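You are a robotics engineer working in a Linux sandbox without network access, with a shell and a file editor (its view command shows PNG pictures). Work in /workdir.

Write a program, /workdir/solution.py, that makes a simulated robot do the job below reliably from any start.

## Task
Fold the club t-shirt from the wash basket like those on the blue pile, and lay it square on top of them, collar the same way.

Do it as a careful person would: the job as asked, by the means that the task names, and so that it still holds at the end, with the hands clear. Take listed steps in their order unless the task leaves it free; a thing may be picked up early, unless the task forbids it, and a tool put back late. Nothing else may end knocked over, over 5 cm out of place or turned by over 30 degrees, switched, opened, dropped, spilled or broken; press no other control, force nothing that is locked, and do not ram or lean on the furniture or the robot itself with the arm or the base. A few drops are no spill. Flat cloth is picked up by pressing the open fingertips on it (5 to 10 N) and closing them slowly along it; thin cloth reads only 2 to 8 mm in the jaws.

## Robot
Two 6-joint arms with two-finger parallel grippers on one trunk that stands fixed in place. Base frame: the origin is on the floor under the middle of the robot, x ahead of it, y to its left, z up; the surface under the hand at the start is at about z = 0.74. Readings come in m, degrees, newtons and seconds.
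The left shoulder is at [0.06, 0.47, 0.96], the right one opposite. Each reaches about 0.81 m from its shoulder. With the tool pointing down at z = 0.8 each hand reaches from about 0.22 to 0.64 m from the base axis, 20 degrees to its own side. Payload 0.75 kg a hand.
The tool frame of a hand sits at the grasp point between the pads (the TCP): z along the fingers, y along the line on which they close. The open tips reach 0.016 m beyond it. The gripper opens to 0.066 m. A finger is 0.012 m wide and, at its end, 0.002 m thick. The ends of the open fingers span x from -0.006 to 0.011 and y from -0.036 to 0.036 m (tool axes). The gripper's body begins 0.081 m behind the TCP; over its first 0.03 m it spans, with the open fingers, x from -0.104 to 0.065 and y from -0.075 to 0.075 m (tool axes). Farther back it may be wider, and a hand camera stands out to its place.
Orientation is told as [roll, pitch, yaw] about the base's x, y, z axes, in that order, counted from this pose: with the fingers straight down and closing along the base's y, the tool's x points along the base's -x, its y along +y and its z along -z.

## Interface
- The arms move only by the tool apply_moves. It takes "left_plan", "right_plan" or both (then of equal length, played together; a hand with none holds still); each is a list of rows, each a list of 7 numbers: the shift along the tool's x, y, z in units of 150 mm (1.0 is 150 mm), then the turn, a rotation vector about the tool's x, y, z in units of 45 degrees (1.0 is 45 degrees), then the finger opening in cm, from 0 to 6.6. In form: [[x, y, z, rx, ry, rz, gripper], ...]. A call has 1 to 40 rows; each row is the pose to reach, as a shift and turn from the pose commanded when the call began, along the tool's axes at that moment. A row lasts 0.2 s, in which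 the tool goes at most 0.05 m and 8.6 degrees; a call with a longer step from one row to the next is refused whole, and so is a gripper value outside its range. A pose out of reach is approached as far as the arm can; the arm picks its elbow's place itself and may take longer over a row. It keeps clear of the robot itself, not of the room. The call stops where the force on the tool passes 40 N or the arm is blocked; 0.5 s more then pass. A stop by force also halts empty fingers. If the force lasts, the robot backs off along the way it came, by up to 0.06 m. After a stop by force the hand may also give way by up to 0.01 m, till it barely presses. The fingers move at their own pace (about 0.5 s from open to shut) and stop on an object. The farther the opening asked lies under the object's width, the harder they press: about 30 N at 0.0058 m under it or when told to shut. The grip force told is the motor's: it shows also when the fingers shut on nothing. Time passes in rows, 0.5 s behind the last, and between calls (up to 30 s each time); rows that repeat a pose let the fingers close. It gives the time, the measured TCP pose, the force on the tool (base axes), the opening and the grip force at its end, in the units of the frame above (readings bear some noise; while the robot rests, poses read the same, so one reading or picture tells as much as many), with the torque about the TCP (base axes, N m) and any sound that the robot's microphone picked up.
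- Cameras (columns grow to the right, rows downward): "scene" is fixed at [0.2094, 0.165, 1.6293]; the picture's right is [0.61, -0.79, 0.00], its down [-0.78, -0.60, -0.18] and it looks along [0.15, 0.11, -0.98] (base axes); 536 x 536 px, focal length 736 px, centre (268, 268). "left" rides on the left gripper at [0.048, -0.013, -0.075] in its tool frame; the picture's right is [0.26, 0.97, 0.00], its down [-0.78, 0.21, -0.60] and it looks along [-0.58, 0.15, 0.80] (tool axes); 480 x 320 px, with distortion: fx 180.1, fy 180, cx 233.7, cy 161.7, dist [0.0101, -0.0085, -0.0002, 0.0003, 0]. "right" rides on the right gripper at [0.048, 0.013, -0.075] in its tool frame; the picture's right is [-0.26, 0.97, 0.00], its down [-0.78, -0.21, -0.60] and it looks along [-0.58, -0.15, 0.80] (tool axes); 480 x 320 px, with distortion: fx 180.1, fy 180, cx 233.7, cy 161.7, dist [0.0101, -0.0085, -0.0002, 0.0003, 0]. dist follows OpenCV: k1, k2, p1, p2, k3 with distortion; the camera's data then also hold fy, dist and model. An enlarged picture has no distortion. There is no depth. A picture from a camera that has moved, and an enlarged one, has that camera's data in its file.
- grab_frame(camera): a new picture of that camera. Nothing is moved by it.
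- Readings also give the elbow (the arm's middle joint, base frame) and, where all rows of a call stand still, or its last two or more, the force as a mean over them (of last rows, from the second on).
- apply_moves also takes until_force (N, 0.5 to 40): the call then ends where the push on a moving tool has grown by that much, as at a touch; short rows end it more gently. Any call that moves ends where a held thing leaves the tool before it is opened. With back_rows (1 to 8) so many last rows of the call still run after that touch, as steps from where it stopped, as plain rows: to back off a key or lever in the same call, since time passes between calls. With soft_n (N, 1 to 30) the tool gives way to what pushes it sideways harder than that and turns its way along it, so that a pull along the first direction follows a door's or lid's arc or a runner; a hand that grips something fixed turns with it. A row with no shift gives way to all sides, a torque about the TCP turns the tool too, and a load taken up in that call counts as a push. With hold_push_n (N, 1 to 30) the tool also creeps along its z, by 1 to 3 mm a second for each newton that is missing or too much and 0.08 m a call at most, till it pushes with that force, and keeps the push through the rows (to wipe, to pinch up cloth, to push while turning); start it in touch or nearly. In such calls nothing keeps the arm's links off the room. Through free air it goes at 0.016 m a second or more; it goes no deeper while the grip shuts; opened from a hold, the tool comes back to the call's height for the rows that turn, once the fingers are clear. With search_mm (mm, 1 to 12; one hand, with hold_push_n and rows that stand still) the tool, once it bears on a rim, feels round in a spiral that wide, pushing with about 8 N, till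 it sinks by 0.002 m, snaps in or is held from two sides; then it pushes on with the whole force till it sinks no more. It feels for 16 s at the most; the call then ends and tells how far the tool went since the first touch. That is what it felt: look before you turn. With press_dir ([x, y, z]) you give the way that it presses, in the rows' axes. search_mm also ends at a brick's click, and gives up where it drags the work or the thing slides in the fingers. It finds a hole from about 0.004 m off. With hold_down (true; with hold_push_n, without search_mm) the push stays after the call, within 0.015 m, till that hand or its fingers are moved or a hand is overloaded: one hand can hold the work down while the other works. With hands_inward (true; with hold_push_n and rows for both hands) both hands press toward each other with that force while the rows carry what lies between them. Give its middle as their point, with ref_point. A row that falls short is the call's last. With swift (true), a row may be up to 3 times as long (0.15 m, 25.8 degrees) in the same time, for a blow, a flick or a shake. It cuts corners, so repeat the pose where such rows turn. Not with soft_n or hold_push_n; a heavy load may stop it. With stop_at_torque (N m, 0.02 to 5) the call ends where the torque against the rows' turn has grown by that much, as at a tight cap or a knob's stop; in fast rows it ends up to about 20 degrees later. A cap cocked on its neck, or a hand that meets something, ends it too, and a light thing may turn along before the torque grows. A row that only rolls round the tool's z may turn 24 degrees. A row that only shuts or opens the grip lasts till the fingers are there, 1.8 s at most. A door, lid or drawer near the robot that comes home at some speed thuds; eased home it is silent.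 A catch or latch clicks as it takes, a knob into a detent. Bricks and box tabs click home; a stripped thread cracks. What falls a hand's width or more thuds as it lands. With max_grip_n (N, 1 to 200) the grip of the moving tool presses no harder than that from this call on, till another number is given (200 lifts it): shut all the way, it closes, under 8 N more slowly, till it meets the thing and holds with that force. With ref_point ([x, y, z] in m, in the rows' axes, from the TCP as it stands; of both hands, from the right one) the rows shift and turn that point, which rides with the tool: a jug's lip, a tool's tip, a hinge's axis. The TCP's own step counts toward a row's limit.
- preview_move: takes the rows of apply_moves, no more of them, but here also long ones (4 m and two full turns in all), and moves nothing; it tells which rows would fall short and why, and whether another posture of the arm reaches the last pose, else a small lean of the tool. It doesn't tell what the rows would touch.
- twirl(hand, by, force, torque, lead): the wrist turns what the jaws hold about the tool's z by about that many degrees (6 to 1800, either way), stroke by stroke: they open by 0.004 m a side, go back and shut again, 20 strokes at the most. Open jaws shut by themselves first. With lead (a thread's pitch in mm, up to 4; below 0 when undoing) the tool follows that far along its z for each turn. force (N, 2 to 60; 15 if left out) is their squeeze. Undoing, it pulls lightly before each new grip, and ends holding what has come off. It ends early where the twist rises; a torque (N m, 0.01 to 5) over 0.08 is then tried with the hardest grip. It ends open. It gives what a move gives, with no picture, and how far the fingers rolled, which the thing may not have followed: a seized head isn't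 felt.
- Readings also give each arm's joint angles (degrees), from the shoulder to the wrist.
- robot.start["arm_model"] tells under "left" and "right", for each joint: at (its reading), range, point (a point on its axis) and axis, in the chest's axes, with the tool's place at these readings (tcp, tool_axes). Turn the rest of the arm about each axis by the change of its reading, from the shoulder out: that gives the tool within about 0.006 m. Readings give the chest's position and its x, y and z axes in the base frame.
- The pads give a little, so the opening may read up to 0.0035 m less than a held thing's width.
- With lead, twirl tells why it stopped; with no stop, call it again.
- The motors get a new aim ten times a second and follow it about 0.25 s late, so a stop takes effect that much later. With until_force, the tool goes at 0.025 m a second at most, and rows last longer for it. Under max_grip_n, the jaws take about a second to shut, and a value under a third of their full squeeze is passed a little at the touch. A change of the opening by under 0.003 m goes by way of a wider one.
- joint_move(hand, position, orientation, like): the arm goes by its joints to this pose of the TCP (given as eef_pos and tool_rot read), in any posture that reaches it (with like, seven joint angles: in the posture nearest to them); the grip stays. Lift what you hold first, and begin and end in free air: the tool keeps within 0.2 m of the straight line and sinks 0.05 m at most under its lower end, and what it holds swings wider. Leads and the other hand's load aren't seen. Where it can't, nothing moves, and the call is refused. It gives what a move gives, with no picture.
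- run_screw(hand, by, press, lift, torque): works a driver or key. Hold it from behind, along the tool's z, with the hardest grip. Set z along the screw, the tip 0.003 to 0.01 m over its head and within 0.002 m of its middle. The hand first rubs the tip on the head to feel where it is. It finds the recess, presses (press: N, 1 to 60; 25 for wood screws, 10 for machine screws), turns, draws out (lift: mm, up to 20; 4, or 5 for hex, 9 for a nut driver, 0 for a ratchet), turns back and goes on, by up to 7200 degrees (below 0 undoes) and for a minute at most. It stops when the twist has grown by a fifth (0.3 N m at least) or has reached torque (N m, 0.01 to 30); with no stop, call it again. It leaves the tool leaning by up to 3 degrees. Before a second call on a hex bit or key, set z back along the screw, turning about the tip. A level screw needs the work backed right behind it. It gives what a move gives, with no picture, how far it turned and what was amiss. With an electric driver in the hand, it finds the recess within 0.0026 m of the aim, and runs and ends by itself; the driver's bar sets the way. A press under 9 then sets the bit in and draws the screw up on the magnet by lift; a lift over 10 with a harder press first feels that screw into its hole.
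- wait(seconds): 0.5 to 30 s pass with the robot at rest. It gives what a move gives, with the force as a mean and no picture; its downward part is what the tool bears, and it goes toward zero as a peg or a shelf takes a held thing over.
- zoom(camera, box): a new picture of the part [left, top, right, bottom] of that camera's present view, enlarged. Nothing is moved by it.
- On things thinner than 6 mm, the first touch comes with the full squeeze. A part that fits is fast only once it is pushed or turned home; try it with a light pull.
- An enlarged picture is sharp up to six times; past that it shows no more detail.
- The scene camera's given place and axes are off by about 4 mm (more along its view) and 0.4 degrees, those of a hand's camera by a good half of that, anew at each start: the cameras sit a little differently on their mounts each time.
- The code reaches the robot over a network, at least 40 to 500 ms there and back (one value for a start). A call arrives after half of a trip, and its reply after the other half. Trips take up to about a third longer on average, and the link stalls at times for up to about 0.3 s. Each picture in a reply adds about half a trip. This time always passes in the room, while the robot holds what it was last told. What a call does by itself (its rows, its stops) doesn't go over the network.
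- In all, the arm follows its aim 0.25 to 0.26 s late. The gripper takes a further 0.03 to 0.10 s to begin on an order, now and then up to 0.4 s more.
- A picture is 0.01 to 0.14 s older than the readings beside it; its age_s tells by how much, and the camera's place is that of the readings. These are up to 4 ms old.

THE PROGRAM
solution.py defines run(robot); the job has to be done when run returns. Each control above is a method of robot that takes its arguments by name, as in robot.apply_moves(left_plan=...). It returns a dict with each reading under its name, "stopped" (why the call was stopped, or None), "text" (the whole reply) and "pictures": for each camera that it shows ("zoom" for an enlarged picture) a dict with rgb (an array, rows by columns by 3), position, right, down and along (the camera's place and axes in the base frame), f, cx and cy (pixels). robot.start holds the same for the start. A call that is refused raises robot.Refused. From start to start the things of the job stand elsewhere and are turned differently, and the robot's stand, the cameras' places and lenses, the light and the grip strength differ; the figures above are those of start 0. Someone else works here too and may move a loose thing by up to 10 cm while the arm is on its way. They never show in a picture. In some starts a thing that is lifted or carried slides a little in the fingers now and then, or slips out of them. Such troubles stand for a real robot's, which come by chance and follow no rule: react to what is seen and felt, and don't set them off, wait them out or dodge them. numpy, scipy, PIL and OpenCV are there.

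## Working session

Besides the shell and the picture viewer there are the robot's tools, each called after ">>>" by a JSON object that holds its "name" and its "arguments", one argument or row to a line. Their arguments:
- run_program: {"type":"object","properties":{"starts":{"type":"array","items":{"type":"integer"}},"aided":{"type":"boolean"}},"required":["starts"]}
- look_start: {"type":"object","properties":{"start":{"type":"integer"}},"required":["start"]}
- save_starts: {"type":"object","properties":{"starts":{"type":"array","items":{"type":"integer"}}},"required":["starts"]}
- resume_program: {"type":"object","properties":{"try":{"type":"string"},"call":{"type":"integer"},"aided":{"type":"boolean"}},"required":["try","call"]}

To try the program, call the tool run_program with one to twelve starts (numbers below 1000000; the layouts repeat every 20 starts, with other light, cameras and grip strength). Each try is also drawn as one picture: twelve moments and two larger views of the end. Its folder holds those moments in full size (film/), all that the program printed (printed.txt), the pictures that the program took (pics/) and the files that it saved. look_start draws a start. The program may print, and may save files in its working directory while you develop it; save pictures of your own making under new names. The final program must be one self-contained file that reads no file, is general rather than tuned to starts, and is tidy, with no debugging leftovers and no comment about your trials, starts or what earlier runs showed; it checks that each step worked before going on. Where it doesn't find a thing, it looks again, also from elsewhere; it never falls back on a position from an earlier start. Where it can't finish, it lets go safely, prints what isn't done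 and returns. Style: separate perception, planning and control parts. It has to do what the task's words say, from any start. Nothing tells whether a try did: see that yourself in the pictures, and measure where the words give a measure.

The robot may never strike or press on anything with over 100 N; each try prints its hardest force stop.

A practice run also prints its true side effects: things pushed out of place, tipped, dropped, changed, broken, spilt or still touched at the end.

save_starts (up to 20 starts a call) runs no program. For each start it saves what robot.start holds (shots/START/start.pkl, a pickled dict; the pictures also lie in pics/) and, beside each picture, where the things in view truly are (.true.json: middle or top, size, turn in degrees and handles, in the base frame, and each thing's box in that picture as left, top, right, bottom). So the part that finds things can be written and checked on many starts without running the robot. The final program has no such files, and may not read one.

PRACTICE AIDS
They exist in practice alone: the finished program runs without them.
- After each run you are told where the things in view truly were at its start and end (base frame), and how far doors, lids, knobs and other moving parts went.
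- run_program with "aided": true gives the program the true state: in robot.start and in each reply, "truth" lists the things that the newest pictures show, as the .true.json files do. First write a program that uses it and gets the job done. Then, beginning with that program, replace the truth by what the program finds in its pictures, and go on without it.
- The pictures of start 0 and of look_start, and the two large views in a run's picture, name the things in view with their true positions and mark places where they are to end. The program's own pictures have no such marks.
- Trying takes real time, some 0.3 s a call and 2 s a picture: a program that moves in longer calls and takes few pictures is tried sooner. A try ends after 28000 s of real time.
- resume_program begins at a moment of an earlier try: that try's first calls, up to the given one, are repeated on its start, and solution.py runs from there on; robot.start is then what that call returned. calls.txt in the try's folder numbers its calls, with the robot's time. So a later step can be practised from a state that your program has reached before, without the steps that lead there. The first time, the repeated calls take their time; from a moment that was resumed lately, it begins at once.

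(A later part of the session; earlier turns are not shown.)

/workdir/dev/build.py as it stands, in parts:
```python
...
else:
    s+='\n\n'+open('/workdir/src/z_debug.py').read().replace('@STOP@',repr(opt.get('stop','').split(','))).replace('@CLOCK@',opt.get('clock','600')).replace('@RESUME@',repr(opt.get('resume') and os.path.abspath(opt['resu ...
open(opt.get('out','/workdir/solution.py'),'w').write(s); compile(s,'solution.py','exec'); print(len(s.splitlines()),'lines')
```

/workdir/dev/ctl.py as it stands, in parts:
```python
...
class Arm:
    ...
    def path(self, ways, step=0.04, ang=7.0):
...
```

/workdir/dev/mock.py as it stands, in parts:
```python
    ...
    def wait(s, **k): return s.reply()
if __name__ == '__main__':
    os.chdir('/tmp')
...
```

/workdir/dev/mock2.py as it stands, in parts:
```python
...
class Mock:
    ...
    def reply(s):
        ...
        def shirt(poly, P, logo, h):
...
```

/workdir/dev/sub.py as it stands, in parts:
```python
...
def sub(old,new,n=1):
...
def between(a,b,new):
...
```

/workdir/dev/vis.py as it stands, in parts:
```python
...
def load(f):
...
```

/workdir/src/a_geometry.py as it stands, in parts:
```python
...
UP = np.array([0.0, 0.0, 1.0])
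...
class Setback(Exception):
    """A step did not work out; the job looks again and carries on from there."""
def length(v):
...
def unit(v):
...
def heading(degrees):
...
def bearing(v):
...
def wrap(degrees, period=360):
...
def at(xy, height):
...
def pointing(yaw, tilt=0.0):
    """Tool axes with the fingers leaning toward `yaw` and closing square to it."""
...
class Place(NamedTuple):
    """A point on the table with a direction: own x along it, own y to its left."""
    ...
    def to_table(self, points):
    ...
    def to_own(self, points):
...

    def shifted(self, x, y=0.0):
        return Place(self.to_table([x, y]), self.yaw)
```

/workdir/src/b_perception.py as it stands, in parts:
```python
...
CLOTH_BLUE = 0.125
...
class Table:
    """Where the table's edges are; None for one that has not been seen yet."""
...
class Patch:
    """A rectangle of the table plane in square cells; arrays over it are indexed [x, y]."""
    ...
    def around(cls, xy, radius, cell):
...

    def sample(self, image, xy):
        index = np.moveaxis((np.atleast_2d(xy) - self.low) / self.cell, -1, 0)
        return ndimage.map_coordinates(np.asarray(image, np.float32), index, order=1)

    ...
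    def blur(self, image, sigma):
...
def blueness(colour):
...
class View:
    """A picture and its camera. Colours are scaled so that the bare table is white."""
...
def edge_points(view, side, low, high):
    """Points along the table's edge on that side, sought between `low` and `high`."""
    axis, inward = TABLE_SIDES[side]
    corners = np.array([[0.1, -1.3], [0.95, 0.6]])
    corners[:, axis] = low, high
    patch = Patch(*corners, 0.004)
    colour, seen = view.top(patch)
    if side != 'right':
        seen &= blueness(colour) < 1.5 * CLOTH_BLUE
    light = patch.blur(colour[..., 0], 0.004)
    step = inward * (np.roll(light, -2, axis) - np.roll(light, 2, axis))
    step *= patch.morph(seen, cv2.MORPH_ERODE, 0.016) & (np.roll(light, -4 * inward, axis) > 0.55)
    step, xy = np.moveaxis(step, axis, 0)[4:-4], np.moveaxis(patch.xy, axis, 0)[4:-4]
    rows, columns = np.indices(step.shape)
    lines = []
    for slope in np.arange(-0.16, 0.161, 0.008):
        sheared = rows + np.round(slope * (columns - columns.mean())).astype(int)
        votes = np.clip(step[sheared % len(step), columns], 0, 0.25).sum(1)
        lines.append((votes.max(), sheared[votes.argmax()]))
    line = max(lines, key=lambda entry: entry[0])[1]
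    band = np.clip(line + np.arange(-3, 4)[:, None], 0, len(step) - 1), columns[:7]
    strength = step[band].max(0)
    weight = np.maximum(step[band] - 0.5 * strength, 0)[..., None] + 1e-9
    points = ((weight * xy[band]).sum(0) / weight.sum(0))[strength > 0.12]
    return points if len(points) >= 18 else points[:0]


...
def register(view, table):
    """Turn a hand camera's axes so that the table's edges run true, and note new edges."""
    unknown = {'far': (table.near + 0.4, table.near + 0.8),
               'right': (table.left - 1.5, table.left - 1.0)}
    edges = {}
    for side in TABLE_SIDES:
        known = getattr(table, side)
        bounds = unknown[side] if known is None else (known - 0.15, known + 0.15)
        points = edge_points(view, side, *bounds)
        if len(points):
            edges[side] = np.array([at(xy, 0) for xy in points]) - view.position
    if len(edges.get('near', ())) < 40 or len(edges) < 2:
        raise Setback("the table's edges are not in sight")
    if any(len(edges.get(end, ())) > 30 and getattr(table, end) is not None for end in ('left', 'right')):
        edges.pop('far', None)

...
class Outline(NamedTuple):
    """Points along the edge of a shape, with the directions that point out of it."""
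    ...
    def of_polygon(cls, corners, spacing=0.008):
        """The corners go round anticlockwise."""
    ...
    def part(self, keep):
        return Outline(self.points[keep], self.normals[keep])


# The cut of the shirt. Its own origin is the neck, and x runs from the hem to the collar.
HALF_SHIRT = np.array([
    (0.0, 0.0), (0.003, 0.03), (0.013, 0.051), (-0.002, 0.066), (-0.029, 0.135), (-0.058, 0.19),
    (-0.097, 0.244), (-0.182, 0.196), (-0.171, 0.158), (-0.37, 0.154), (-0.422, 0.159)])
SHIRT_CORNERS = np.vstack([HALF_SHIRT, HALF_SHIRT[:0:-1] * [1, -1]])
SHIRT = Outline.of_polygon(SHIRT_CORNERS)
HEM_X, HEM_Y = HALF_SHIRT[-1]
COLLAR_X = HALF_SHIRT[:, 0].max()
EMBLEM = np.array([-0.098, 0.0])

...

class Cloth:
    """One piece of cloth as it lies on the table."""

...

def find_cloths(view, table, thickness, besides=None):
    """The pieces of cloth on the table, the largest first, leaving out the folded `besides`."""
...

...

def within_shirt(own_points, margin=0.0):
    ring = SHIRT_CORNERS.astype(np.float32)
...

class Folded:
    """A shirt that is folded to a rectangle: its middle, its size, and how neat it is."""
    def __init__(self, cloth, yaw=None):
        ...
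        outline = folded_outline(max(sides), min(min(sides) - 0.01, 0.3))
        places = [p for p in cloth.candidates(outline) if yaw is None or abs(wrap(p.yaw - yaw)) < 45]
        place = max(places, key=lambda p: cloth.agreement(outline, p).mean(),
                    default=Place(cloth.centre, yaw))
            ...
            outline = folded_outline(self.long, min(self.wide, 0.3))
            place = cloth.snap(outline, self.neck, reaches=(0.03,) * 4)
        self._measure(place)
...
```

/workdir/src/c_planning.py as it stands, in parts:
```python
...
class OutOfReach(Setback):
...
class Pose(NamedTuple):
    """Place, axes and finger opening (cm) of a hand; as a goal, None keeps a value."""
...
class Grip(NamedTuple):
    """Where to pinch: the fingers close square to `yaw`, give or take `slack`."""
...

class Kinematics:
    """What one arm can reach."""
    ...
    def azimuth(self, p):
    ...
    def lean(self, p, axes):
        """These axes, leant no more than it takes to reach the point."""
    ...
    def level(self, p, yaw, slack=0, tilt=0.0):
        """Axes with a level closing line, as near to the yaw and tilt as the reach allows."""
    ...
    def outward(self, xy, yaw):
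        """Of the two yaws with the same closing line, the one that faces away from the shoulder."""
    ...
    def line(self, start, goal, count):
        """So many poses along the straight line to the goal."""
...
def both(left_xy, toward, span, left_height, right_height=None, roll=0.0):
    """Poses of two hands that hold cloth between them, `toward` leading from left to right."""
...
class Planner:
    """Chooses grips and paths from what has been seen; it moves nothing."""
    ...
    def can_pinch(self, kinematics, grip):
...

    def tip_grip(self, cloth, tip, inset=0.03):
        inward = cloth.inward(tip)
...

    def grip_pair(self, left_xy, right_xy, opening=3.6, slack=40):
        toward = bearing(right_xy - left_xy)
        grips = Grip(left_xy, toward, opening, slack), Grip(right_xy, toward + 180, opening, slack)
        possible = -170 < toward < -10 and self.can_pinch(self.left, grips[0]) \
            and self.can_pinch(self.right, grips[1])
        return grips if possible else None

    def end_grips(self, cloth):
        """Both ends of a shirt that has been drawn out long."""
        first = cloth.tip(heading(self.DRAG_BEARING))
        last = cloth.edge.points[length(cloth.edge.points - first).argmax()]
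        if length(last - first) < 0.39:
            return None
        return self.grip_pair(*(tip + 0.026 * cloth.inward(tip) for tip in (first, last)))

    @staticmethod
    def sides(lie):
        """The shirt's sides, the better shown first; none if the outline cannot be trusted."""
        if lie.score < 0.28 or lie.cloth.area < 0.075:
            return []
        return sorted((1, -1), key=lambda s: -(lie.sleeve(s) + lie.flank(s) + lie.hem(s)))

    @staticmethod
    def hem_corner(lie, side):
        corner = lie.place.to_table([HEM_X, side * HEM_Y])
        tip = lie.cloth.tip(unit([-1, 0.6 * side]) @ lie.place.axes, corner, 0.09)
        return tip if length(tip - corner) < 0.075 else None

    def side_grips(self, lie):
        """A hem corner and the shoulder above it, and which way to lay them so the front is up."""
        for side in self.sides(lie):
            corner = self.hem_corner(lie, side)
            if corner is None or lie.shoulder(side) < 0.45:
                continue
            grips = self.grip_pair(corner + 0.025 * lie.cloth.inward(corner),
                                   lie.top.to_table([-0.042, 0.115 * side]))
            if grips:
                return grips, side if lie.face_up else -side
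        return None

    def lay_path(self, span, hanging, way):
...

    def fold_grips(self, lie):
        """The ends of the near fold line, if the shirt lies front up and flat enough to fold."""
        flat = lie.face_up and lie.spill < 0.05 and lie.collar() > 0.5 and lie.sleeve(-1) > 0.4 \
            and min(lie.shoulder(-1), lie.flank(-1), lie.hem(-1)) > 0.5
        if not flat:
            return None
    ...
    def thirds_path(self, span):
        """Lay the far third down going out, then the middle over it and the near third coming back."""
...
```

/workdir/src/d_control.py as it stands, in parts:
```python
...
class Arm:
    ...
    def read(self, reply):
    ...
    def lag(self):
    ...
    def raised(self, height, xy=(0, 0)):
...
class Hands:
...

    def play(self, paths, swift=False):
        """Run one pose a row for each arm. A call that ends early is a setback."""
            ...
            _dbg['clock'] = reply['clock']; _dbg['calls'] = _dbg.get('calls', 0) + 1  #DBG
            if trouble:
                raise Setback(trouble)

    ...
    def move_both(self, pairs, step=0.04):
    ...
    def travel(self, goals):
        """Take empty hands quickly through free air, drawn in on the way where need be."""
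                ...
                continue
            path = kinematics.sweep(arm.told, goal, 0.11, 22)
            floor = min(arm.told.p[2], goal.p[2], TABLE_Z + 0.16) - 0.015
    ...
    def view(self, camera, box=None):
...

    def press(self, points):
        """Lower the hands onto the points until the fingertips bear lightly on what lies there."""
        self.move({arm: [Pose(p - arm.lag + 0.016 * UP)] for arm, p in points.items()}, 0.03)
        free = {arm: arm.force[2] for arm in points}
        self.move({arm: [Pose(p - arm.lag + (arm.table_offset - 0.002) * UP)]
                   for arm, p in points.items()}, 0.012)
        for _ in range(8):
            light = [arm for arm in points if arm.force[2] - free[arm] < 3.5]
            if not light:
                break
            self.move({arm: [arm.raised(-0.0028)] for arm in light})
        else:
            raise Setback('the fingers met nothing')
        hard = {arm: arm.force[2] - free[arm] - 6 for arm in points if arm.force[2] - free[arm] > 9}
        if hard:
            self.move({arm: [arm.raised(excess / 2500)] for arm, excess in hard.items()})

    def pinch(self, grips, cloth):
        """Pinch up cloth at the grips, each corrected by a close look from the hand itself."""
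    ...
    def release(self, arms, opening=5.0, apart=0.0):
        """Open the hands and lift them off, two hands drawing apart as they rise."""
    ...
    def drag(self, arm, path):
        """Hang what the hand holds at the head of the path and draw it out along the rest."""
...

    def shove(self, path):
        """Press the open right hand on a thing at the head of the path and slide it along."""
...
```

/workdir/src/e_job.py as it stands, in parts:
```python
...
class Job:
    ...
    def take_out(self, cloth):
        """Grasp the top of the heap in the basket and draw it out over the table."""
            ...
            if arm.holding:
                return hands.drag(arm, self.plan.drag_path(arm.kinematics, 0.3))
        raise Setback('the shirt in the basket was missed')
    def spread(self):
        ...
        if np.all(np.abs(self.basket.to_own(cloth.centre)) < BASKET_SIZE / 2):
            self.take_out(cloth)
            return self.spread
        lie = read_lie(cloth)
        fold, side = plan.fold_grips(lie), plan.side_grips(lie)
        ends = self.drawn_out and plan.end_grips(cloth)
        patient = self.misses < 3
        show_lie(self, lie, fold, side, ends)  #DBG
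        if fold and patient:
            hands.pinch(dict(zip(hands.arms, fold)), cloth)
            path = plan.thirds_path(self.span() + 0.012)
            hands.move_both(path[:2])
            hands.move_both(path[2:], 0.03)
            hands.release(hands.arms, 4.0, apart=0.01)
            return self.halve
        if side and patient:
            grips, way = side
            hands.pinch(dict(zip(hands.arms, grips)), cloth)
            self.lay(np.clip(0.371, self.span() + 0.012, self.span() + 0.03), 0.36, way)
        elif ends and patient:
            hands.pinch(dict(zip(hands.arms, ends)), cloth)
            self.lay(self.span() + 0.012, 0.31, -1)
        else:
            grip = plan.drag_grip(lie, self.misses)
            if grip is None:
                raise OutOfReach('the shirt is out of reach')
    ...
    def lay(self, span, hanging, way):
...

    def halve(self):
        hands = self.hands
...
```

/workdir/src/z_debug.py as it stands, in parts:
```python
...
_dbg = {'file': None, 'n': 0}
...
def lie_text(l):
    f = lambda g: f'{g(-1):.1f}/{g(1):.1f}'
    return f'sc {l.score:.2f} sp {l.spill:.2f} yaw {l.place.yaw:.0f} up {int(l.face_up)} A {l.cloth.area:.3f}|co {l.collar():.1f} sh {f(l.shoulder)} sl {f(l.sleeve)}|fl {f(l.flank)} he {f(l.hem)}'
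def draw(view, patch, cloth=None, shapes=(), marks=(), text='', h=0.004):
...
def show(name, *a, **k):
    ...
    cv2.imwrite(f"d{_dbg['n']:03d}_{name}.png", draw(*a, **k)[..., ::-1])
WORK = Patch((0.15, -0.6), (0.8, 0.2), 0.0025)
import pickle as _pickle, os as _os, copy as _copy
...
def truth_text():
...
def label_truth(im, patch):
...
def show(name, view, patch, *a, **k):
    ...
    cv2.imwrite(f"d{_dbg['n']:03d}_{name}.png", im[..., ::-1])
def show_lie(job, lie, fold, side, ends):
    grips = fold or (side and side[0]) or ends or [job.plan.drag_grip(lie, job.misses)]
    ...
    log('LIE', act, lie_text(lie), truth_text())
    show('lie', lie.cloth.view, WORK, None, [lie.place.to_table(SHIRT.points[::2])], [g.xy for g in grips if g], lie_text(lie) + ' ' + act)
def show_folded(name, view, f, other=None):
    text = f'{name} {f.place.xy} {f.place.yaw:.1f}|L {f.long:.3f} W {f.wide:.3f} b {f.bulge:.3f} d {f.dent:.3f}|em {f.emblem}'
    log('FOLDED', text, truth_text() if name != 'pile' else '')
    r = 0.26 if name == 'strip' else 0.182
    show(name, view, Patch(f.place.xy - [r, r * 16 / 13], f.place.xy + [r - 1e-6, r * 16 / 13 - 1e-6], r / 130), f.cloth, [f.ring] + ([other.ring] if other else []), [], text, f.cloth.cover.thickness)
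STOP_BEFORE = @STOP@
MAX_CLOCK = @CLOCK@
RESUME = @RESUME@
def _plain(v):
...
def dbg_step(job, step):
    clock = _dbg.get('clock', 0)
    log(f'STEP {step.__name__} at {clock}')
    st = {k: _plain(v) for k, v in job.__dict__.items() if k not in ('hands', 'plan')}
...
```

View /tmp/m1.png

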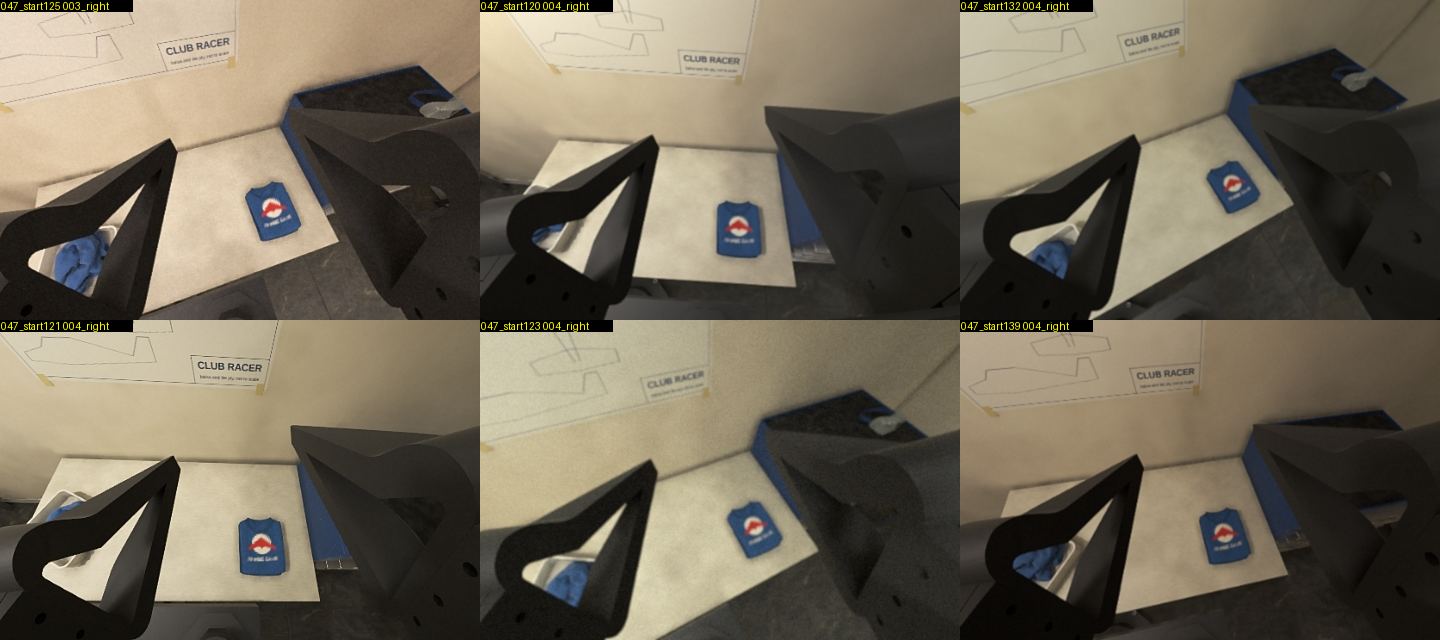

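```bash
cd /workdir; cat dev/sub.py; cat dev/t2.py | head -40; python3 - <<'EOF'
import pickle
s=pickle.load(open('/workdir/runs/047_start139/states.pkl','rb'))
print([(c,n) for c,n,_,_ in s])
EOF
grep -n "apply\|grab\|zoom" runs/047_start139/calls.txt | grep -E " (288.9|314.3|329.0|363.0|379.3|398.7) s"
```

```text
import glob
def sub(old,new,n=1):
    hits=[(f,open(f).read()) for f in glob.glob('/workdir/src/*.py')]; hits=[(f,s) for f,s in hits if old in s]
    assert sum(s.count(old) for f,s in hits)==n,(old[:70],[(f,s.count(old)) for f,s in hits])
    for f,s in hits: open(f,'w').write(s.replace(old,new))
def between(a,b,new):
    hits=[(f,open(f).read()) for f in glob.glob('/workdir/src/*.py')]; hits=[(f,s) for f,s in hits if a in s]
    assert len(hits)==1 and hits[0][1].count(a)==1,(a,len(hits))
    f,s=hits[0]; i=s.index(a); j=s.index(b,i+1) if b else len(s); open(f,'w').write(s[:i]+new+s[j:])
import sys,glob,json,time; sys.path.insert(0,'/workdir/dev')
import vis
from ex import TAB
for f in ('a_geometry','b_perception','z_debug'): exec(open(f'/workdir/src/{f}.py').read())
def log(*a): pass
ims=[]
for f in sorted(glob.glob('/workdir/runs/016_*/pics/0[1-9]?_right.png'))+['/workdir/runs/018_start12/pics/090_right.png']:
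    n=int(f.split('_start')[1].split('/')[0]); tab=Table(TAB[n][0]+.005,TAB[n][1])
    v=View(vis.load(f)); cv2.fillPoly(v.free,[np.array([(228,112),(290,135),(365,128),(470,320),(20,320),(30,195),(140,168)])],0)
    t0=time.time()
    try: register(v,tab)
    except Setback as e: print(f,e)
    t1=time.time(); c=find_cloths(v,tab)[0]; t2=time.time(); l=read_lie(c); t3=time.time()
    ims.append(draw(v,WORK,c,[l.place.to_table(SHIRT.points)],text=f'{n} {f[-13:-10]} '+lie_text(l)))
    if c.emblem is not None: print(n,f[-13:-10],l.place.to_own(c.emblem),c.emblem_area)
print(t1-t0,t2-t1,t3-t2)
while len(ims)%5: ims.append(ims[0]*0)
vis.save('/workdir/pics/m.png',np.vstack([np.hstack(ims[i:i+5]) for i in range(0,len(ims),5)]))
[(0, 'survey'), (3.8, 'park_basket'), (14.3, 'park_basket'), (31.0, 'park_basket'), (34.3, 'spread'), (53.8, 'spread'), (77.7, 'spread'), (98.0, 'spread'), (121.8, 'spread'), (143.5, 'spread'), (168.1, 'spread'), (190.6, 'spread'), (212.7, 'spread'), (234.5, 'spread'), (261.4, 'spread'), (288.9, 'halve'), (314.3, 'turn_packet'), (329.0, 'return_basket'), (347.8, 'return_basket'), (360.7, 'return_basket'), (363.0, 'launch'), (379.3, 'stack'), (398.7, 'check')]
166:166 288.9 s apply_moves
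182:182 314.3 s apply_moves
193:193 329.0 s apply_moves
208:208 363.0 s apply_moves
222:222 379.3 s apply_moves
233:233 398.7 s apply_moves
```

```bash
cd /workdir/dev; cat > /tmp/e1.py <<'EOF'
from sub import *
between('class Cloth:', 'def find_cloths', '''class Edge:
    """The seen edge of a piece of cloth, onto which outlines can be fitted."""

    def __init__(self, points, normals):
        self.points, self.normals = points, normals
        self._tree = cKDTree(np.hstack([points, 0.02 * normals]))

    def gaps(self, outline):
        """How far each point of the outline is from a like-facing bit of edge, and from which."""
        return self._tree.query(np.hstack([outline.points, 0.02 * outline.normals]))

    def agreement(self, outline, tolerance=0.01):
        return np.exp(-0.5 * (self.gaps(outline)[0] / tolerance) ** 2)

    def snap(self, outline, place, reaches=(0.025, 0.02, 0.015, 0.012, 0.012, 0.012)):
        """The place near the given one at which the outline lies best on the edge."""
        for reach in reaches:
            placed = outline.placed(place)
            gaps, nearest = self.gaps(placed)
            weight = 1 / (1 + (gaps / reach) ** 2) ** 2
            points, normals = placed.points, self.normals[nearest]
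            pivot = weight @ points / weight.sum()
            swing = np.sum((points - pivot) * normals[:, ::-1] * [1, -1], 1)
            design = np.column_stack([normals, swing / 0.1])
            errors = np.sum((self.points[nearest] - points) * normals, 1)
            step = np.linalg.solve(design.T * weight @ design + 0.2 * np.eye(3),
                                   design.T * weight @ errors)
            motion = Place(pivot + step[:2], np.degrees(step[2] / 0.1))
            place = Place(motion.to_table(place.xy - pivot), wrap(place.yaw + motion.yaw))
        return place

    def candidates(self, outline, count=30):
        """Places at which much of the outline runs along the edge."""
        ballot, found = Patch.around(self.points.mean(0), 0.5, 0.01), []
        size = len(ballot.xy)
        for yaw in range(-180, 180, 5):
            turned = outline.placed(Place(np.zeros(2), yaw))
            own, seen = np.nonzero(turned.normals @ self.normals.T > 0.95)
            origins = self.points[seen] - turned.points[own]
            cells = np.round((origins - ballot.low) / ballot.cell).astype(int)
            cells = cells[((cells >= 0) & (cells < size)).all(1)]
            votes = np.bincount(cells @ [size, 1], minlength=size * size).reshape(size, size)
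            votes = ballot.blur(votes, 0.011)
            for _ in range(2):
                i, j = np.unravel_index(votes.argmax(), votes.shape)
                found.append((votes[i, j], Place(ballot.xy[i, j], yaw)))
                votes[max(i - 4, 0):i + 5, max(j - 4, 0):j + 5] = 0
        found.sort(key=lambda entry: -entry[0])
        return [self.snap(outline, place) for _, place in found[:count]]


class Cloth:
    """One piece of cloth as it lies on the table."""

    def __init__(self, cover, mask):
        self.cover, patch = cover, cover.patch
        self.cells = patch.xy[mask]
        self.centre = self.cells.mean(0)
        self.area = len(self.cells) * patch.cell ** 2
        print_cells = patch.xy[cover.red & mask]
        self.emblem_area = len(print_cells) * patch.cell ** 2
        self.emblem = print_cells.mean(0) if self.emblem_area > 3e-4 else None
        rings = cv2.findContours(mask.astype(np.uint8), cv2.RETR_EXTERNAL, cv2.CHAIN_APPROX_NONE)[0]
        ring = patch.low + patch.cell * max(rings, key=len)[:, 0, ::-1]
        edge = Outline.of_polygon(ndimage.gaussian_filter1d(ring, 1.2, axis=0, mode='wrap'), 0.004)
        edge = Outline(edge.points + edge.normals * patch.cell / 2, edge.normals)
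        in_sight = patch.sample(cover.bare | mask, edge.points + 0.006 * edge.normals) > 0.5
        self.hidden_edge = 0.004 * np.sum(~in_sight)
        self.edge = Edge(*(edge.part(in_sight) if in_sight.sum() > 20 else edge))
        self._distances = patch.cell * cv2.distanceTransform(np.uint8(~mask), cv2.DIST_L2, 5)

    def distance(self, xy):
        return self.cover.patch.sample(self._distances, xy, beyond=1.0)

    def creases(self):
        """Long straight stretches of the edge, each as a place that has the cloth on its left."""
        hull = cv2.convexHull(self.edge.points.astype(np.float32))
        corners = cv2.approxPolyDP(hull, 0.018, True)[:, 0]
        for start, end in zip(corners, np.roll(corners, -1, 0)):
            if length(end - start) > 0.25:
                stretch = np.linspace([0, 0], [length(end - start), 0], 40)
                yield self.edge.snap(Outline(stretch, np.tile([0, -1], (40, 1))),
                                     Place(start, bearing(end - start)))

    def tip(self, direction, near=None, within=0.07):
        """The point of the edge that stands out farthest that way, if need be near a given point."""
        points = self.edge.points
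        if near is not None:
            distance = length(points - near)
            points = points[distance <= max(within, distance.min())]
        return points[np.argmax(points @ direction)]

    def inward(self, tip):
        """The direction from a tip into the cloth behind it."""
        return unit(self.cells[length(self.cells - tip) < 0.06].mean(0) - tip)


''')
sub('''    def sample(self, image, xy):
        index = np.moveaxis((np.atleast_2d(xy) - self.low) / self.cell, -1, 0)
        return ndimage.map_coordinates(np.asarray(image, np.float32), index, order=1)''','''    def sample(self, image, xy, beyond=0.0):
        index = np.moveaxis((np.atleast_2d(xy) - self.low) / self.cell, -1, 0)
        return ndimage.map_coordinates(np.asarray(image, np.float32), index, order=1, cval=beyond)''')
sub('''        return Outline(self.points[keep], self.normals[keep])
''','''        return Outline(self.points[keep], self.normals[keep])

    def placed(self, place):
        return Outline(place.to_table(self.points), self.normals @ place.axes)

    def mirrored(self, line, where=True):
        flip = np.reshape(where, (-1, 1))
        return Outline(np.where(flip, line.mirror(self.points), self.points),
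                       np.where(flip, Place(np.zeros(2), line.yaw).mirror(self.normals), self.normals))
''')
sub('''    def shifted(self, x, y=0.0):''','''    def mirror(self, points):
        return self.to_table(self.to_own(points) * [1, -1])

    def shifted(self, x, y=0.0):''')
between('def within_shirt','class Folded:','''def depth_in_shirt(own_points):
    ring = SHIRT_CORNERS.astype(np.float32)
    return np.array([cv2.pointPolygonTest(ring, tuple(p), True) for p in np.atleast_2d(own_points).tolist()])


class Lie:
    """A reading of the cloth as the flat shirt, with what is beyond a crease folded over or under."""

    def __init__(self, cloth, place, crease):
        if crease.to_own(place.to_table([HEM_X / 3, 0]))[1] < 0:
            place = Place(crease.mirror(place.xy), wrap(2 * crease.yaw - place.yaw))
        self.cloth, self.place, self.crease = cloth, place, crease
        flat = SHIRT.placed(place)
        self.beyond = crease.to_own(flat.points)[:, 1] < 0
        outline = flat.mirrored(crease, self.beyond)
        self.agreement = cloth.edge.agreement(outline, 0.012)
        cut = Outline(cloth.edge.points, cloth.edge.normals).part(crease.to_own(cloth.edge.points)[:, 1] > 0.02)
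        explained = Edge(*outline).agreement(cut, 0.013).mean()
        missing = np.clip(cloth.distance(outline.points) / 0.04 - 0.25, 0, 1).mean()
        cells = cloth.cells[::197]
        self.spill = np.mean(np.maximum(depth_in_shirt(place.to_own(cells)),
                                        depth_in_shirt(place.to_own(crease.mirror(cells)))) < -0.015)
        self.face_up = cloth.emblem is not None and length(cloth.emblem - self.where(EMBLEM)) < 0.045
        self.score = explained - missing - self.spill
        if cloth.emblem_area > 1e-3:
            self.score += 0.1 if self.face_up else -0.2
        self.outline, self.parts = outline, (explained, missing)  #DBG

    def where(self, own, place=None):
        """Where a point of the shirt lies."""
        xy = (place or self.place).to_table(own)
        return xy if self.crease.to_own(xy)[1] > 0 else self.crease.mirror(xy)

    def overlap(self, own):
        """How far the part on the other side of the crease reaches past this point."""
        return depth_in_shirt(self.place.to_own(self.crease.mirror(self.place.to_table(own))))[0]

    def _fitted(self, keep, reach):
        keep = keep & ~self.beyond
        return self.cloth.edge.snap(SHIRT.part(keep), self.place, (reach,) * 4) if keep.sum() > 15 else self.place

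    @property
    def top(self):
        """The shirt's place as its collar and shoulders have it."""
        x, y = SHIRT.points.T
        return self._fitted((x > -0.06) & (np.abs(y) < 0.17), 0.01)

    def bottom(self, side):
        """The shirt's place as the hem corner of that side has it."""
        x, y = SHIRT.points.T
        return self._fitted((x < -0.28) & (y * side > 0), 0.015)

    def shows(self, x_range, y_range):
        """How well the stretch of the shirt's edge within these own coordinates is seen."""
        x, y = SHIRT.points.T
        keep = (min(x_range) <= x) & (x <= max(x_range)) & (min(y_range) <= y) & (y <= max(y_range))
        return self.agreement[keep].mean()

    def collar(self):
        return self.shows((-0.02, 0.02), (-0.06, 0.06))

    def shoulder(self, side):
        return self.shows((-0.06, 0.02), (0.055 * side, 0.15 * side))

    def sleeve(self, side):
        return self.shows((-0.19, 0), (0.16 * side, 0.3 * side))

    def flank(self, side):
        return self.shows((-0.41, -0.25), (0.14 * side, 0.2 * side))

    def hem(self, side):
        return self.shows((-0.45, -0.418), (0, 0.155 * side))


def read_lie(cloth):
    """The best reading of the cloth, with no crease or with one along a straight edge."""
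    nowhere = Place(cloth.centre - [0, 2], 0.0)
    lies = [Lie(cloth, place, nowhere) for place in cloth.edge.candidates(SHIRT)]
    for crease in cloth.creases():
        crease = crease.shifted(0, -0.004)
        cut = Outline(cloth.edge.points, cloth.edge.normals).part(crease.to_own(cloth.edge.points)[:, 1] > 0.02)
        unfolded = Edge(*np.hstack([cut, cut.mirrored(crease)]))
        lies += [Lie(cloth, place, crease) for place in unfolded.candidates(SHIRT, 60)]
    return max(lies, key=lambda lie: lie.score)


''')
sub("places = [p for p in cloth.candidates(outline)","places = [p for p in cloth.edge.candidates(outline)")
sub("cloth.agreement(outline, p).mean()","cloth.edge.agreement(outline.placed(p)).mean()")
sub("place = cloth.snap(outline, self.neck","place = cloth.edge.snap(outline, self.neck")
sub("[lie.place.to_table(SHIRT.points[::2])]","[lie.outline.points[::2]]")
sub("return f'sc {l.score:.2f} sp","return f'sc {l.score:.2f}={l.parts[0]:.2f}-{l.parts[1]:.2f} sp")
EOF
PYTHONPATH=. python3 /tmp/e1.py
cat > mkdata.py <<'EOF'
"""collect (picture, correction, table, truth) of run 047 into /workdir/data/*.pkl"""
import sys,glob,json,time,re,pickle,os; sys.path.insert(0,'/workdir/dev')
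import vis
for f in ('a_geometry','b_perception'): exec(open(f'/workdir/src/{f}.py').read())
def log(*a): pass
os.makedirs('/workdir/data',exist_ok=True)
for d in sorted(glob.glob('/workdir/runs/047_*')):
    st=pickle.load(open(d+'/states.pkl','rb'))[-1][2]; tab=Table(**st['table'][1]); tab.right=tab.left-1.2
    lies=[l for l in open(d+'/log.txt') if l.startswith('LIE')]; k=0
    pics=sorted(glob.glob(d+'/pics/*.png'))
    for i,f in enumerate(pics):
        if not f.endswith('zoom.png') or k>=len(lies): continue
        v=View(vis.load(pics[i-1]),'right',6.6)
        try: register(v,tab)
        except Setback: continue
        z=View(vis.load(f),'right',6.6); z.correction=v.correction
        c=find_cloths(z,tab,0.006)
        if not c or c[0].centre[1]<-0.5: continue
        A=float(re.search(r' A ([\d.]+)',lies[k])[1])
        if abs(A-c[0].area)>0.0015: print('skip',f,A,c[0].area); continue
        m=re.search(r'TRUE (\[\[.*\]\]) neck (\[.*\]) top',lies[k]); k+=1
        pickle.dump(dict(view=z.__dict__,table=tab.__dict__,truth=dict(own_corners=eval(m[1]),neck=eval(m[2]),top_z=0)),open(f'/workdir/data/{d[-12:-9]}_{d[-3:]}_{k:02d}_lie.pkl','wb'))
    print(d,k,len(lies))
EOF
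python3 -W ignore mkdata.py
cat > t3.py <<'EOF'
"""t3.py out cols files... : read_lie + plan on stored views"""
import sys,glob,time,pickle
from multiprocessing import Pool
for f in ('a_geometry','b_perception','c_planning'): exec(open(f'/workdir/src/{f}.py').read())
exec(open('/workdir/src/z_debug.py').read().replace('@STOP@','[]').replace('@CLOCK@','0').replace('@RESUME@','None'))
cv2.setNumThreads(1)
def log(*a): pass
def load(f,th=0.006):
    d=pickle.load(open(f,'rb')); v=View.__new__(View); v.__dict__.update(d['view']); v.colour=np.float32(v.colour); tab=Table(**d['table']); _dbg['truth']=d['truth']
    return v,tab,find_cloths(v,tab,th)[0]
def one(f):
    v,tab,c=load(f); t0=time.time(); l=read_lie(c); t=time.time()-t0
    plan=Planner(Kinematics('left'),Kinematics('right'),tab); act=''; marks=[]
    if hasattr(plan,'spreading_move'):
        mv=plan.spreading_move(l,False,0); act=mv.name; marks=[g.xy for g in mv.grips.values()]
    P=Patch(c.centre.round(2)-[0.24,0.32],c.centre.round(2)+[0.2399,0.3199],0.0025)
    im=draw(v,P,None,[l.outline.points[::2]],marks,f"{f.split('/')[-1][:-8]} {l.score:.2f}={l.parts[0]:.2f}-{l.parts[1]:.2f} A{c.area:.3f}|{act} up{int(l.face_up)}"); label_truth(im,P)
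    return im
if __name__=='__main__':
    n=int(sys.argv[2]); ims=Pool(2).map(one,sys.argv[3:])
    while len(ims)%n: ims.append(ims[0]*0)
    cv2.imwrite(sys.argv[1],np.vstack([np.hstack(ims[i:i+n]) for i in range(0,len(ims),n)])[...,::-1])
EOF
cd ..; cat > /tmp/sel.txt <<'EOF'
120_03 120_05 120_07 120_09 120_11 121_03 121_06 121_10 121_12 123_03 123_05 123_07 123_14 123_16 125_03 125_04 125_06 125_08 125_09 125_10 132_03 132_05 132_07 132_09 132_11 132_13 139_03 139_06 139_07 139_08 139_09 139_10 120_02 132_04 139_05
EOF
time python3 -W ignore dev/t3.py /tmp/m1.png 7 $(for k in $(cat /tmp/sel.txt); do echo data/047_${k}_lie.pkl; done)
```

```text
/workdir/runs/047_start120 12 12
/workdir/runs/047_start121 13 13
/workdir/runs/047_start123 16 16
/workdir/runs/047_start125 10 10
/workdir/runs/047_start132 14 14
/workdir/runs/047_start139 10 10
real	0m9.908s
user	0m18.292s
sys	0m0.465s
```

View /tmp/m1.png

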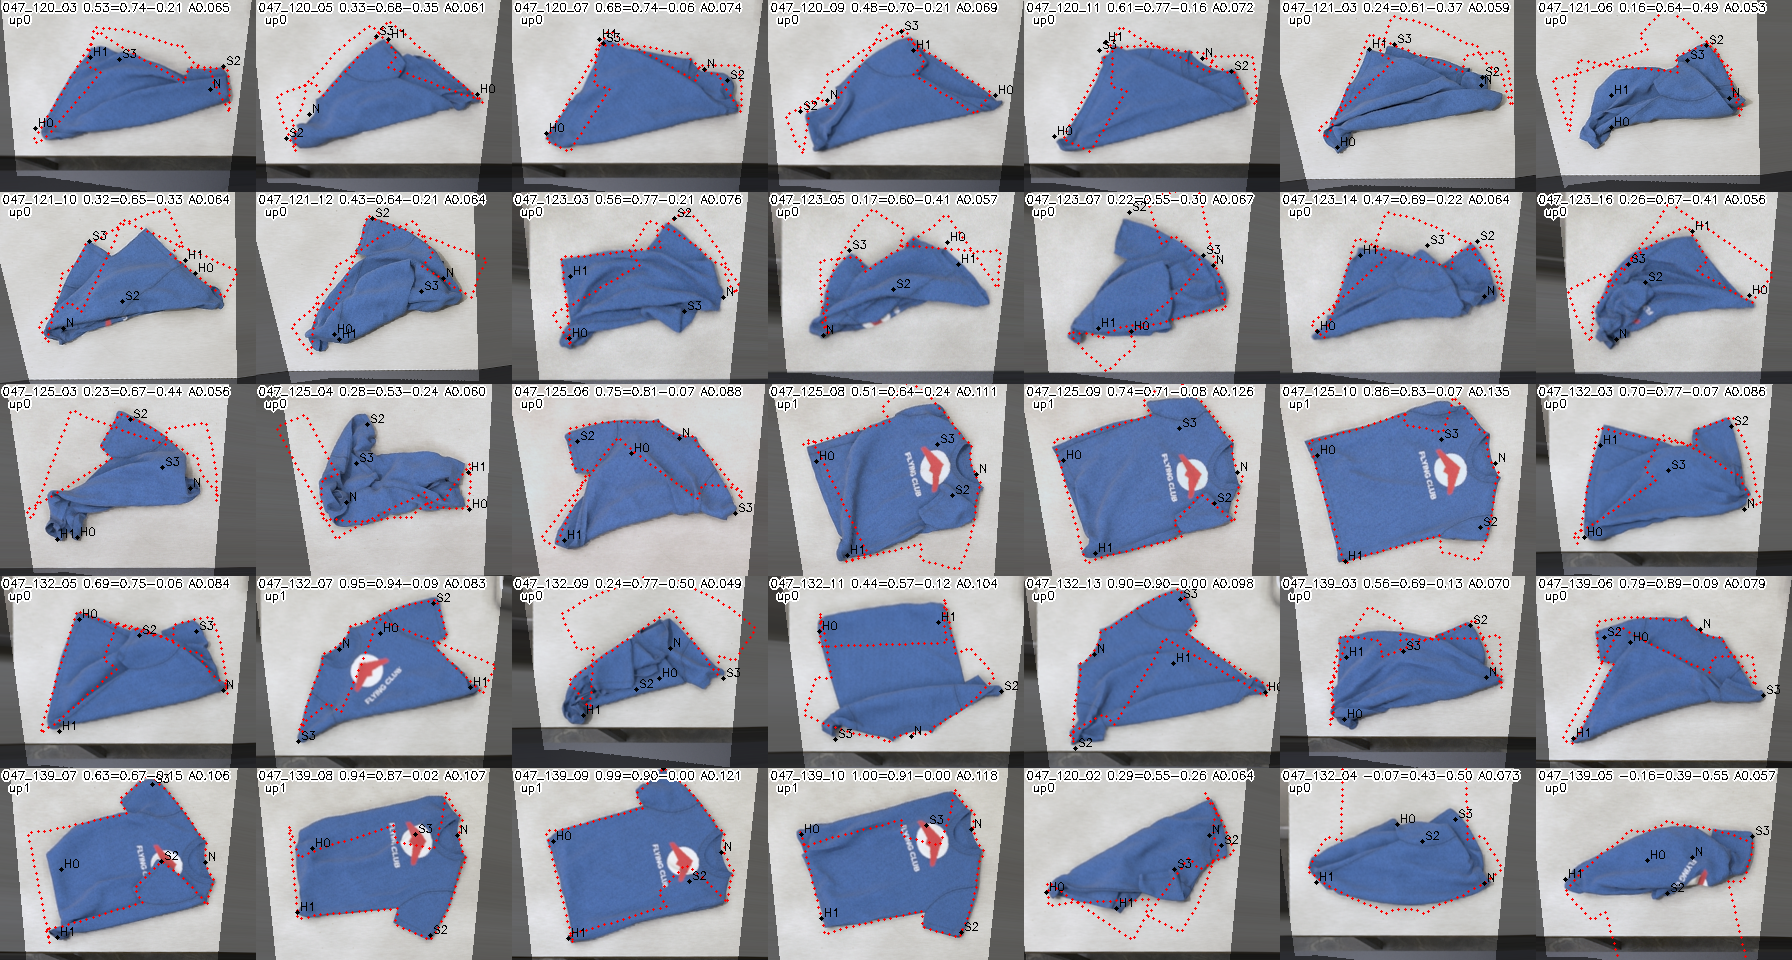

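```bash
cd /workdir/dev; cat > /tmp/e2.py <<'EOF'
from sub import *
# --- register
sub('''        if len(points):
            edges[side] =''','''        if len(points) > (60 if known is None else 0):
            edges[side] =''')
sub('''    if side != 'right':
        seen &= blueness(colour) < 1.5 * CLOTH_BLUE
''','''    blue = blueness(colour) > 1.5 * CLOTH_BLUE
    seen &= ~np.roll(blue, -10 * inward, axis) if side == 'right' else ~blue
''')
sub("        self.score = explained - missing - self.spill\n","        self.score = explained - missing - self.spill - 0.03 * heading(place.yaw)[1]\n")
# --- planner
sub('''class Kinematics:''','''class Move(NamedTuple):
    """A way to open the shirt further or to fold it: its kind, and the grips from left to right."""
    name: str
    grips: tuple
    way: int = -1


class Kinematics:''')
between('    def tip_grip(','    def fold_grips(','''    def grip_pair(self, left_xy, right_xy, opening=3.6, slack=40):
        if left_xy is None or right_xy is None:
            return None
        toward = bearing(right_xy - left_xy)
        grips = Grip(left_xy, toward, opening, slack), Grip(right_xy, toward + 180, opening, slack)
        possible = -170 < toward < -10 and self.can_pinch(self.left, grips[0]) \\
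            and self.can_pinch(self.right, grips[1])
        return grips if possible else None

    def spreading_moves(self, lie, drawn_out):
        """The moves that can be made on the shirt as it lies, the most promising first."""
        cloth = lie.cloth
        sides = [] if lie.score < 0.45 or cloth.area < 0.062 else \\
            sorted((1, -1), key=lambda side: -(lie.sleeve(side) + lie.flank(side) - lie.folded(side)))
        moves = [Move('fold', self.fold_grips(lie))]
        moves += [Move('side', self.grip_pair(lie.hem_corner(side), lie.free_shoulder(side)),
                       side if lie.face_up else -side) for side in sides]
        moves += [Move('ends', self.grip_pair(lie.hem_corner(side), lie.free_cuff(-side))) for side in sides]
        if drawn_out:
            first = cloth.tip(heading(self.DRAG_BEARING))
            last = cloth.edge.points[length(cloth.edge.points - first).argmax()]
            if length(last - first) > 0.39:
                moves.append(Move('ends', self.grip_pair(cloth.behind(first), cloth.behind(last))))
        trailing = 45 if drawn_out is False else self.DRAG_BEARING + 180
        points = [lie.hem_corner(side) for side in sides]
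        points += [cloth.behind(cloth.tip(heading(trailing + a))) for a in (0, 60, -60, 120, -120, 180)]
        for xy in (xy for xy in points if xy is not None):
            grip = Grip(xy, self.right.outward(xy, bearing(cloth.inward(xy))), 3.6, slack=60)
            if self.can_pinch(self.right, grip):
                moves.append(Move('drag', (grip,)))
        return [move for move in moves if move.grips]

    def drag_path(self, hanging, pile):
        """From where that much cloth hangs free, down a slope that draws it out on the table."""
        end = np.array([self.table.near + 0.12, min(self.table.left - 0.06, 0.11)])
        starts = np.array([(self.table.near + 0.47, -0.39),
                           (self.table.near + 0.2, max(pile.place.xy[1] + 0.21, -0.6))])
        start = starts[length(starts - end).argmax()]
        end = start + min(length(end - start), hanging / 0.62) * unit(end - start)
        top, bottom = at(start, hanging + 0.08), at(end, 0.03)
        return [Pose(top, self.right.lean(top, pointing(self.right.azimuth(top)))), Pose(top - 0.06 * UP),
                Pose(bottom, self.right.level(bottom, bearing(end - start), 60))]

    def lay_path(self, span, hanging, way):
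        """Lift cloth until it hangs free, then lay it out away from the robot (+1) or toward it.

        `hanging` tells how much of it hangs under the left hand and under the right one.
        """
        y, hanging = self.work_y - 0.03, np.array(hanging)
        if way > 0:
            (start, first), (end, last) = (0.22, -90), (0.56, -73)
        else:
            farthest = min(self.table.near + 0.54, 0.73)
            start, first = 0.61, bearing([farthest - 0.61, -span])
            end, last = self.table.near + 0.045, -87
        return [both(np.array([0.41, y]), -80, span, 0.25),
                both(np.array([start + 0.06 * way, y]), first, span, *hanging + 0.07),
                both(np.array([start, y]), first, span, *hanging + 0.025),
                both(np.array([end, y]), last, span, 0.03)]

''')
sub('''        return unit(self.cells[length(self.cells - tip) < 0.06].mean(0) - tip)
''','''        return unit(self.cells[length(self.cells - tip) < 0.06].mean(0) - tip)

    def behind(self, tip):
        """Where to pinch to get hold of a tip."""
        return tip + 0.025 * self.inward(tip)
''')
between('    def overlap(self','    def _fitted','''    def _is_free(self, own, margin):
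        """Whether the part on the other side of the crease leaves this point of the shirt alone."""
        return depth_in_shirt(self.place.to_own(self.crease.mirror(self.place.to_table(own))))[0] < -margin

    def _corner(self, own, inner, within):
        """Where to pinch the corner of the cloth that stands for this corner of the shirt."""
        xy = self.where(own)
        tip = self.cloth.tip(unit(xy - self.where(inner)), xy, within + 0.015)
        return self.cloth.behind(tip) if length(tip - xy) < within else None

    def hem_corner(self, side):
        own = np.array([HEM_X, side * HEM_Y])
        if self._is_free(own, 0.0) or self.crease.to_own(self.where(own))[1] < 0.06:
            return self._corner(own, own + [0.05, -0.03 * side], 0.075)
        return None

    def free_cuff(self, side):
        own = CUFF * [1, side]
        if self._is_free(own, 0.0) and self.crease.to_own(self.where(own))[1] > 0.04:
            return self._corner(own, own - [0, 0.04 * side], 0.04)
        return None

    def free_shoulder(self, side):
        own = np.array([-0.042, 0.115 * side])
        if not self._is_free(own, 0.008):
            return None
        xy = self.where(own, self.top)
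        rim = self.cloth.edge.points[length(self.cloth.edge.points - self.where(own + [0.03, 0])).argmin()]
        inward = self.cloth.inward(rim)
        return xy + (0.021 - (xy - rim) @ inward) * inward if length(rim - xy) < 0.045 else None

    def folded(self, side):
        """What share of that side's edge lies close by the crease or beyond it."""
        points = self.place.to_table(SHIRT.points[SHIRT.points[:, 1] * side > 0.1])
        return np.mean(self.crease.to_own(points)[:, 1] < 0.03)

''')
sub("HEM_X, HEM_Y = HALF_SHIRT[-1]\n","HEM_X, HEM_Y = HALF_SHIRT[-1]\nCUFF = HALF_SHIRT[6]\n")
sub("            and min(lie.shoulder(-1), lie.flank(-1), lie.hem(-1)) > 0.5\n","            and min(lie.shoulder(-1), lie.flank(-1), lie.hem(-1)) > 0.5 and lie.folded(-1) < 0.3\n")
# --- control
between('    def press(self','        hard = {arm','''    def press(self, points):
        """Lower the hovering hands onto the points until the fingertips bear lightly on what is there."""
        sag = {arm: arm.lag[2] for arm in points}

        def over(arm, height):
            return Pose(points[arm] - [*arm.lag[:2], sag[arm]] + height * UP)

        self.move({arm: [over(arm, arm.p[2] - p[2]), over(arm, 0.016)] for arm, p in points.items()}, 0.03)
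        free = {arm: arm.force[2] for arm in points}
        self.move({arm: [over(arm, arm.table_offset - 0.002)] for arm in points}, 0.012)
        for _ in range(8):
            light = [arm for arm in points if arm.force[2] - free[arm] < 3.5]
            if not light:
                break
            self.move({arm: [arm.raised(-0.0028)] for arm in light})
        else:
            raise Setback('the fingers met nothing')
''')
sub("0.11, 22)","0.10, 18)",3)
sub("            if trouble:\n                raise","            if trouble: log('TEXT', reply['text'][:400])  #DBG\n            if trouble:\n                raise")
# --- job
sub("return hands.drag(arm, self.plan.drag_path(arm.kinematics, 0.3))","return hands.drag(arm, self.plan.drag_path(0.3, self.pile))")
between("        lie = read_lie(cloth)\n","    def halve(self)",'''        lie = read_lie(cloth)
        moves = plan.spreading_moves(lie, self.drawn_out)
        if not moves:
            raise OutOfReach('the shirt is out of reach')
        move = moves[self.misses // 2 % len(moves)]
        show_lie(self, lie, move)  #DBG
        hands.pinch(dict(zip(hands.arms[::-1], move.grips[::-1])), cloth)
        self.drawn_out = False
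        if move.name == 'drag':
            hands.drag(hands.right, plan.drag_path(0.5, self.pile))
            self.drawn_out = True
        elif move.name == 'ends':
            hands.lay(plan.lay_path(hands.span + 0.012, (0.31, 0.31), move.way))
        elif move.name == 'side':
            span = np.clip(0.371, hands.span + 0.012, hands.span + 0.03)
            hands.lay(plan.lay_path(span, (0.31, 0.38), move.way))
        else:
            hands.lay(plan.thirds_path(hands.span + 0.012), 0.03, 4.0, 0.01)
            return self.halve
        return self.spread

''')
sub('''            self.take_out(cloth)
''','''            self.drawn_out = None
            self.take_out(cloth)
''')
sub('''    def shove(self, path):''','''    def lay(self, path, step=0.04, opening=5.0, apart=0.03):
        """Hang what both hands hold at the head of the path and lay it down along the rest."""
        self.move_both(path[:2])
        self.move_both(path[2:], step)
        self.release(self.arms, opening, apart)

    def shove(self, path):''')
sub('''    def play(self, paths''','''    @property
    def span(self):
        return length((self.left.p - self.right.p)[:2])

    def play(self, paths''')
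between("def show_lie(","def show_folded",'''def dump(name, view, table):
    d = dict(view.__dict__); d['colour'] = np.float16(d['colour'])
    _pickle.dump(dict(view=d, table=table.__dict__, truth=_dbg.get('truth')), open(f"d{_dbg['n']:03d}_{name}.pkl", 'wb'))
def show_lie(job, lie, move):
    act = move.name.upper() + (f'{move.way:+d}' if move.name == 'side' else '')
    log('LIE', act, lie_text(lie), truth_text())
    show('lie', lie.cloth.view, WORK, None, [lie.outline.points[::2]], [g.xy for g in move.grips], f'|{act} {lie.score:.2f} A {lie.cloth.area:.3f} up {int(lie.face_up)}')
    dump('lie', lie.cloth.view, job.table)
''')
sub("    text = f'{name} {f.place.xy}","    text = f'|{name} {f.place.xy}")
sub("[], text, f.cloth.cover.thickness)\n","[], text, f.cloth.cover.thickness)\n    dump(name, view, _dbg['job'].table)\n")
sub("    clock = _dbg.get('clock', 0)\n","    clock = _dbg.get('clock', 0); _dbg['job'] = job\n")
sub("WORK = Patch((0.15, -0.6), (0.8, 0.2), 0.0025)","WORK = Patch((0.17, -0.52), (0.77, 0.18), 0.0025)")
EOF
PYTHONPATH=. python3 /tmp/e2.py; sed -i "s/hasattr(plan,'spreading_move')/True/; s/mv=plan.spreading_move(l,False,0); act=mv.name; marks=\[g.xy for g in mv.grips.values()\]/mv=plan.spreading_moves(l,False)[0]; act=mv.name+str(mv.way); marks=[g.xy for g in mv.grips]/" t3.py; cd ..;  python3 -W ignore dev/t3.py /tmp/m1.png 7 $(for k in $(cat /tmp/sel.txt); do echo data/047_${k}_lie.pkl; done); python3 dev/build.py clock=420; python3 -W ignore dev/mock2.py 12 0 3 1 2>&1 | tail -12
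```

```text
1583 lines
12 state 7 time 210 basket [0.005 0.   ]
0 state 7 time 231 basket [0.001 0.001]
3 state 7 time 209 basket [0.003 0.001]
1 state 7 time 231 basket [0.001 0.   ]
```

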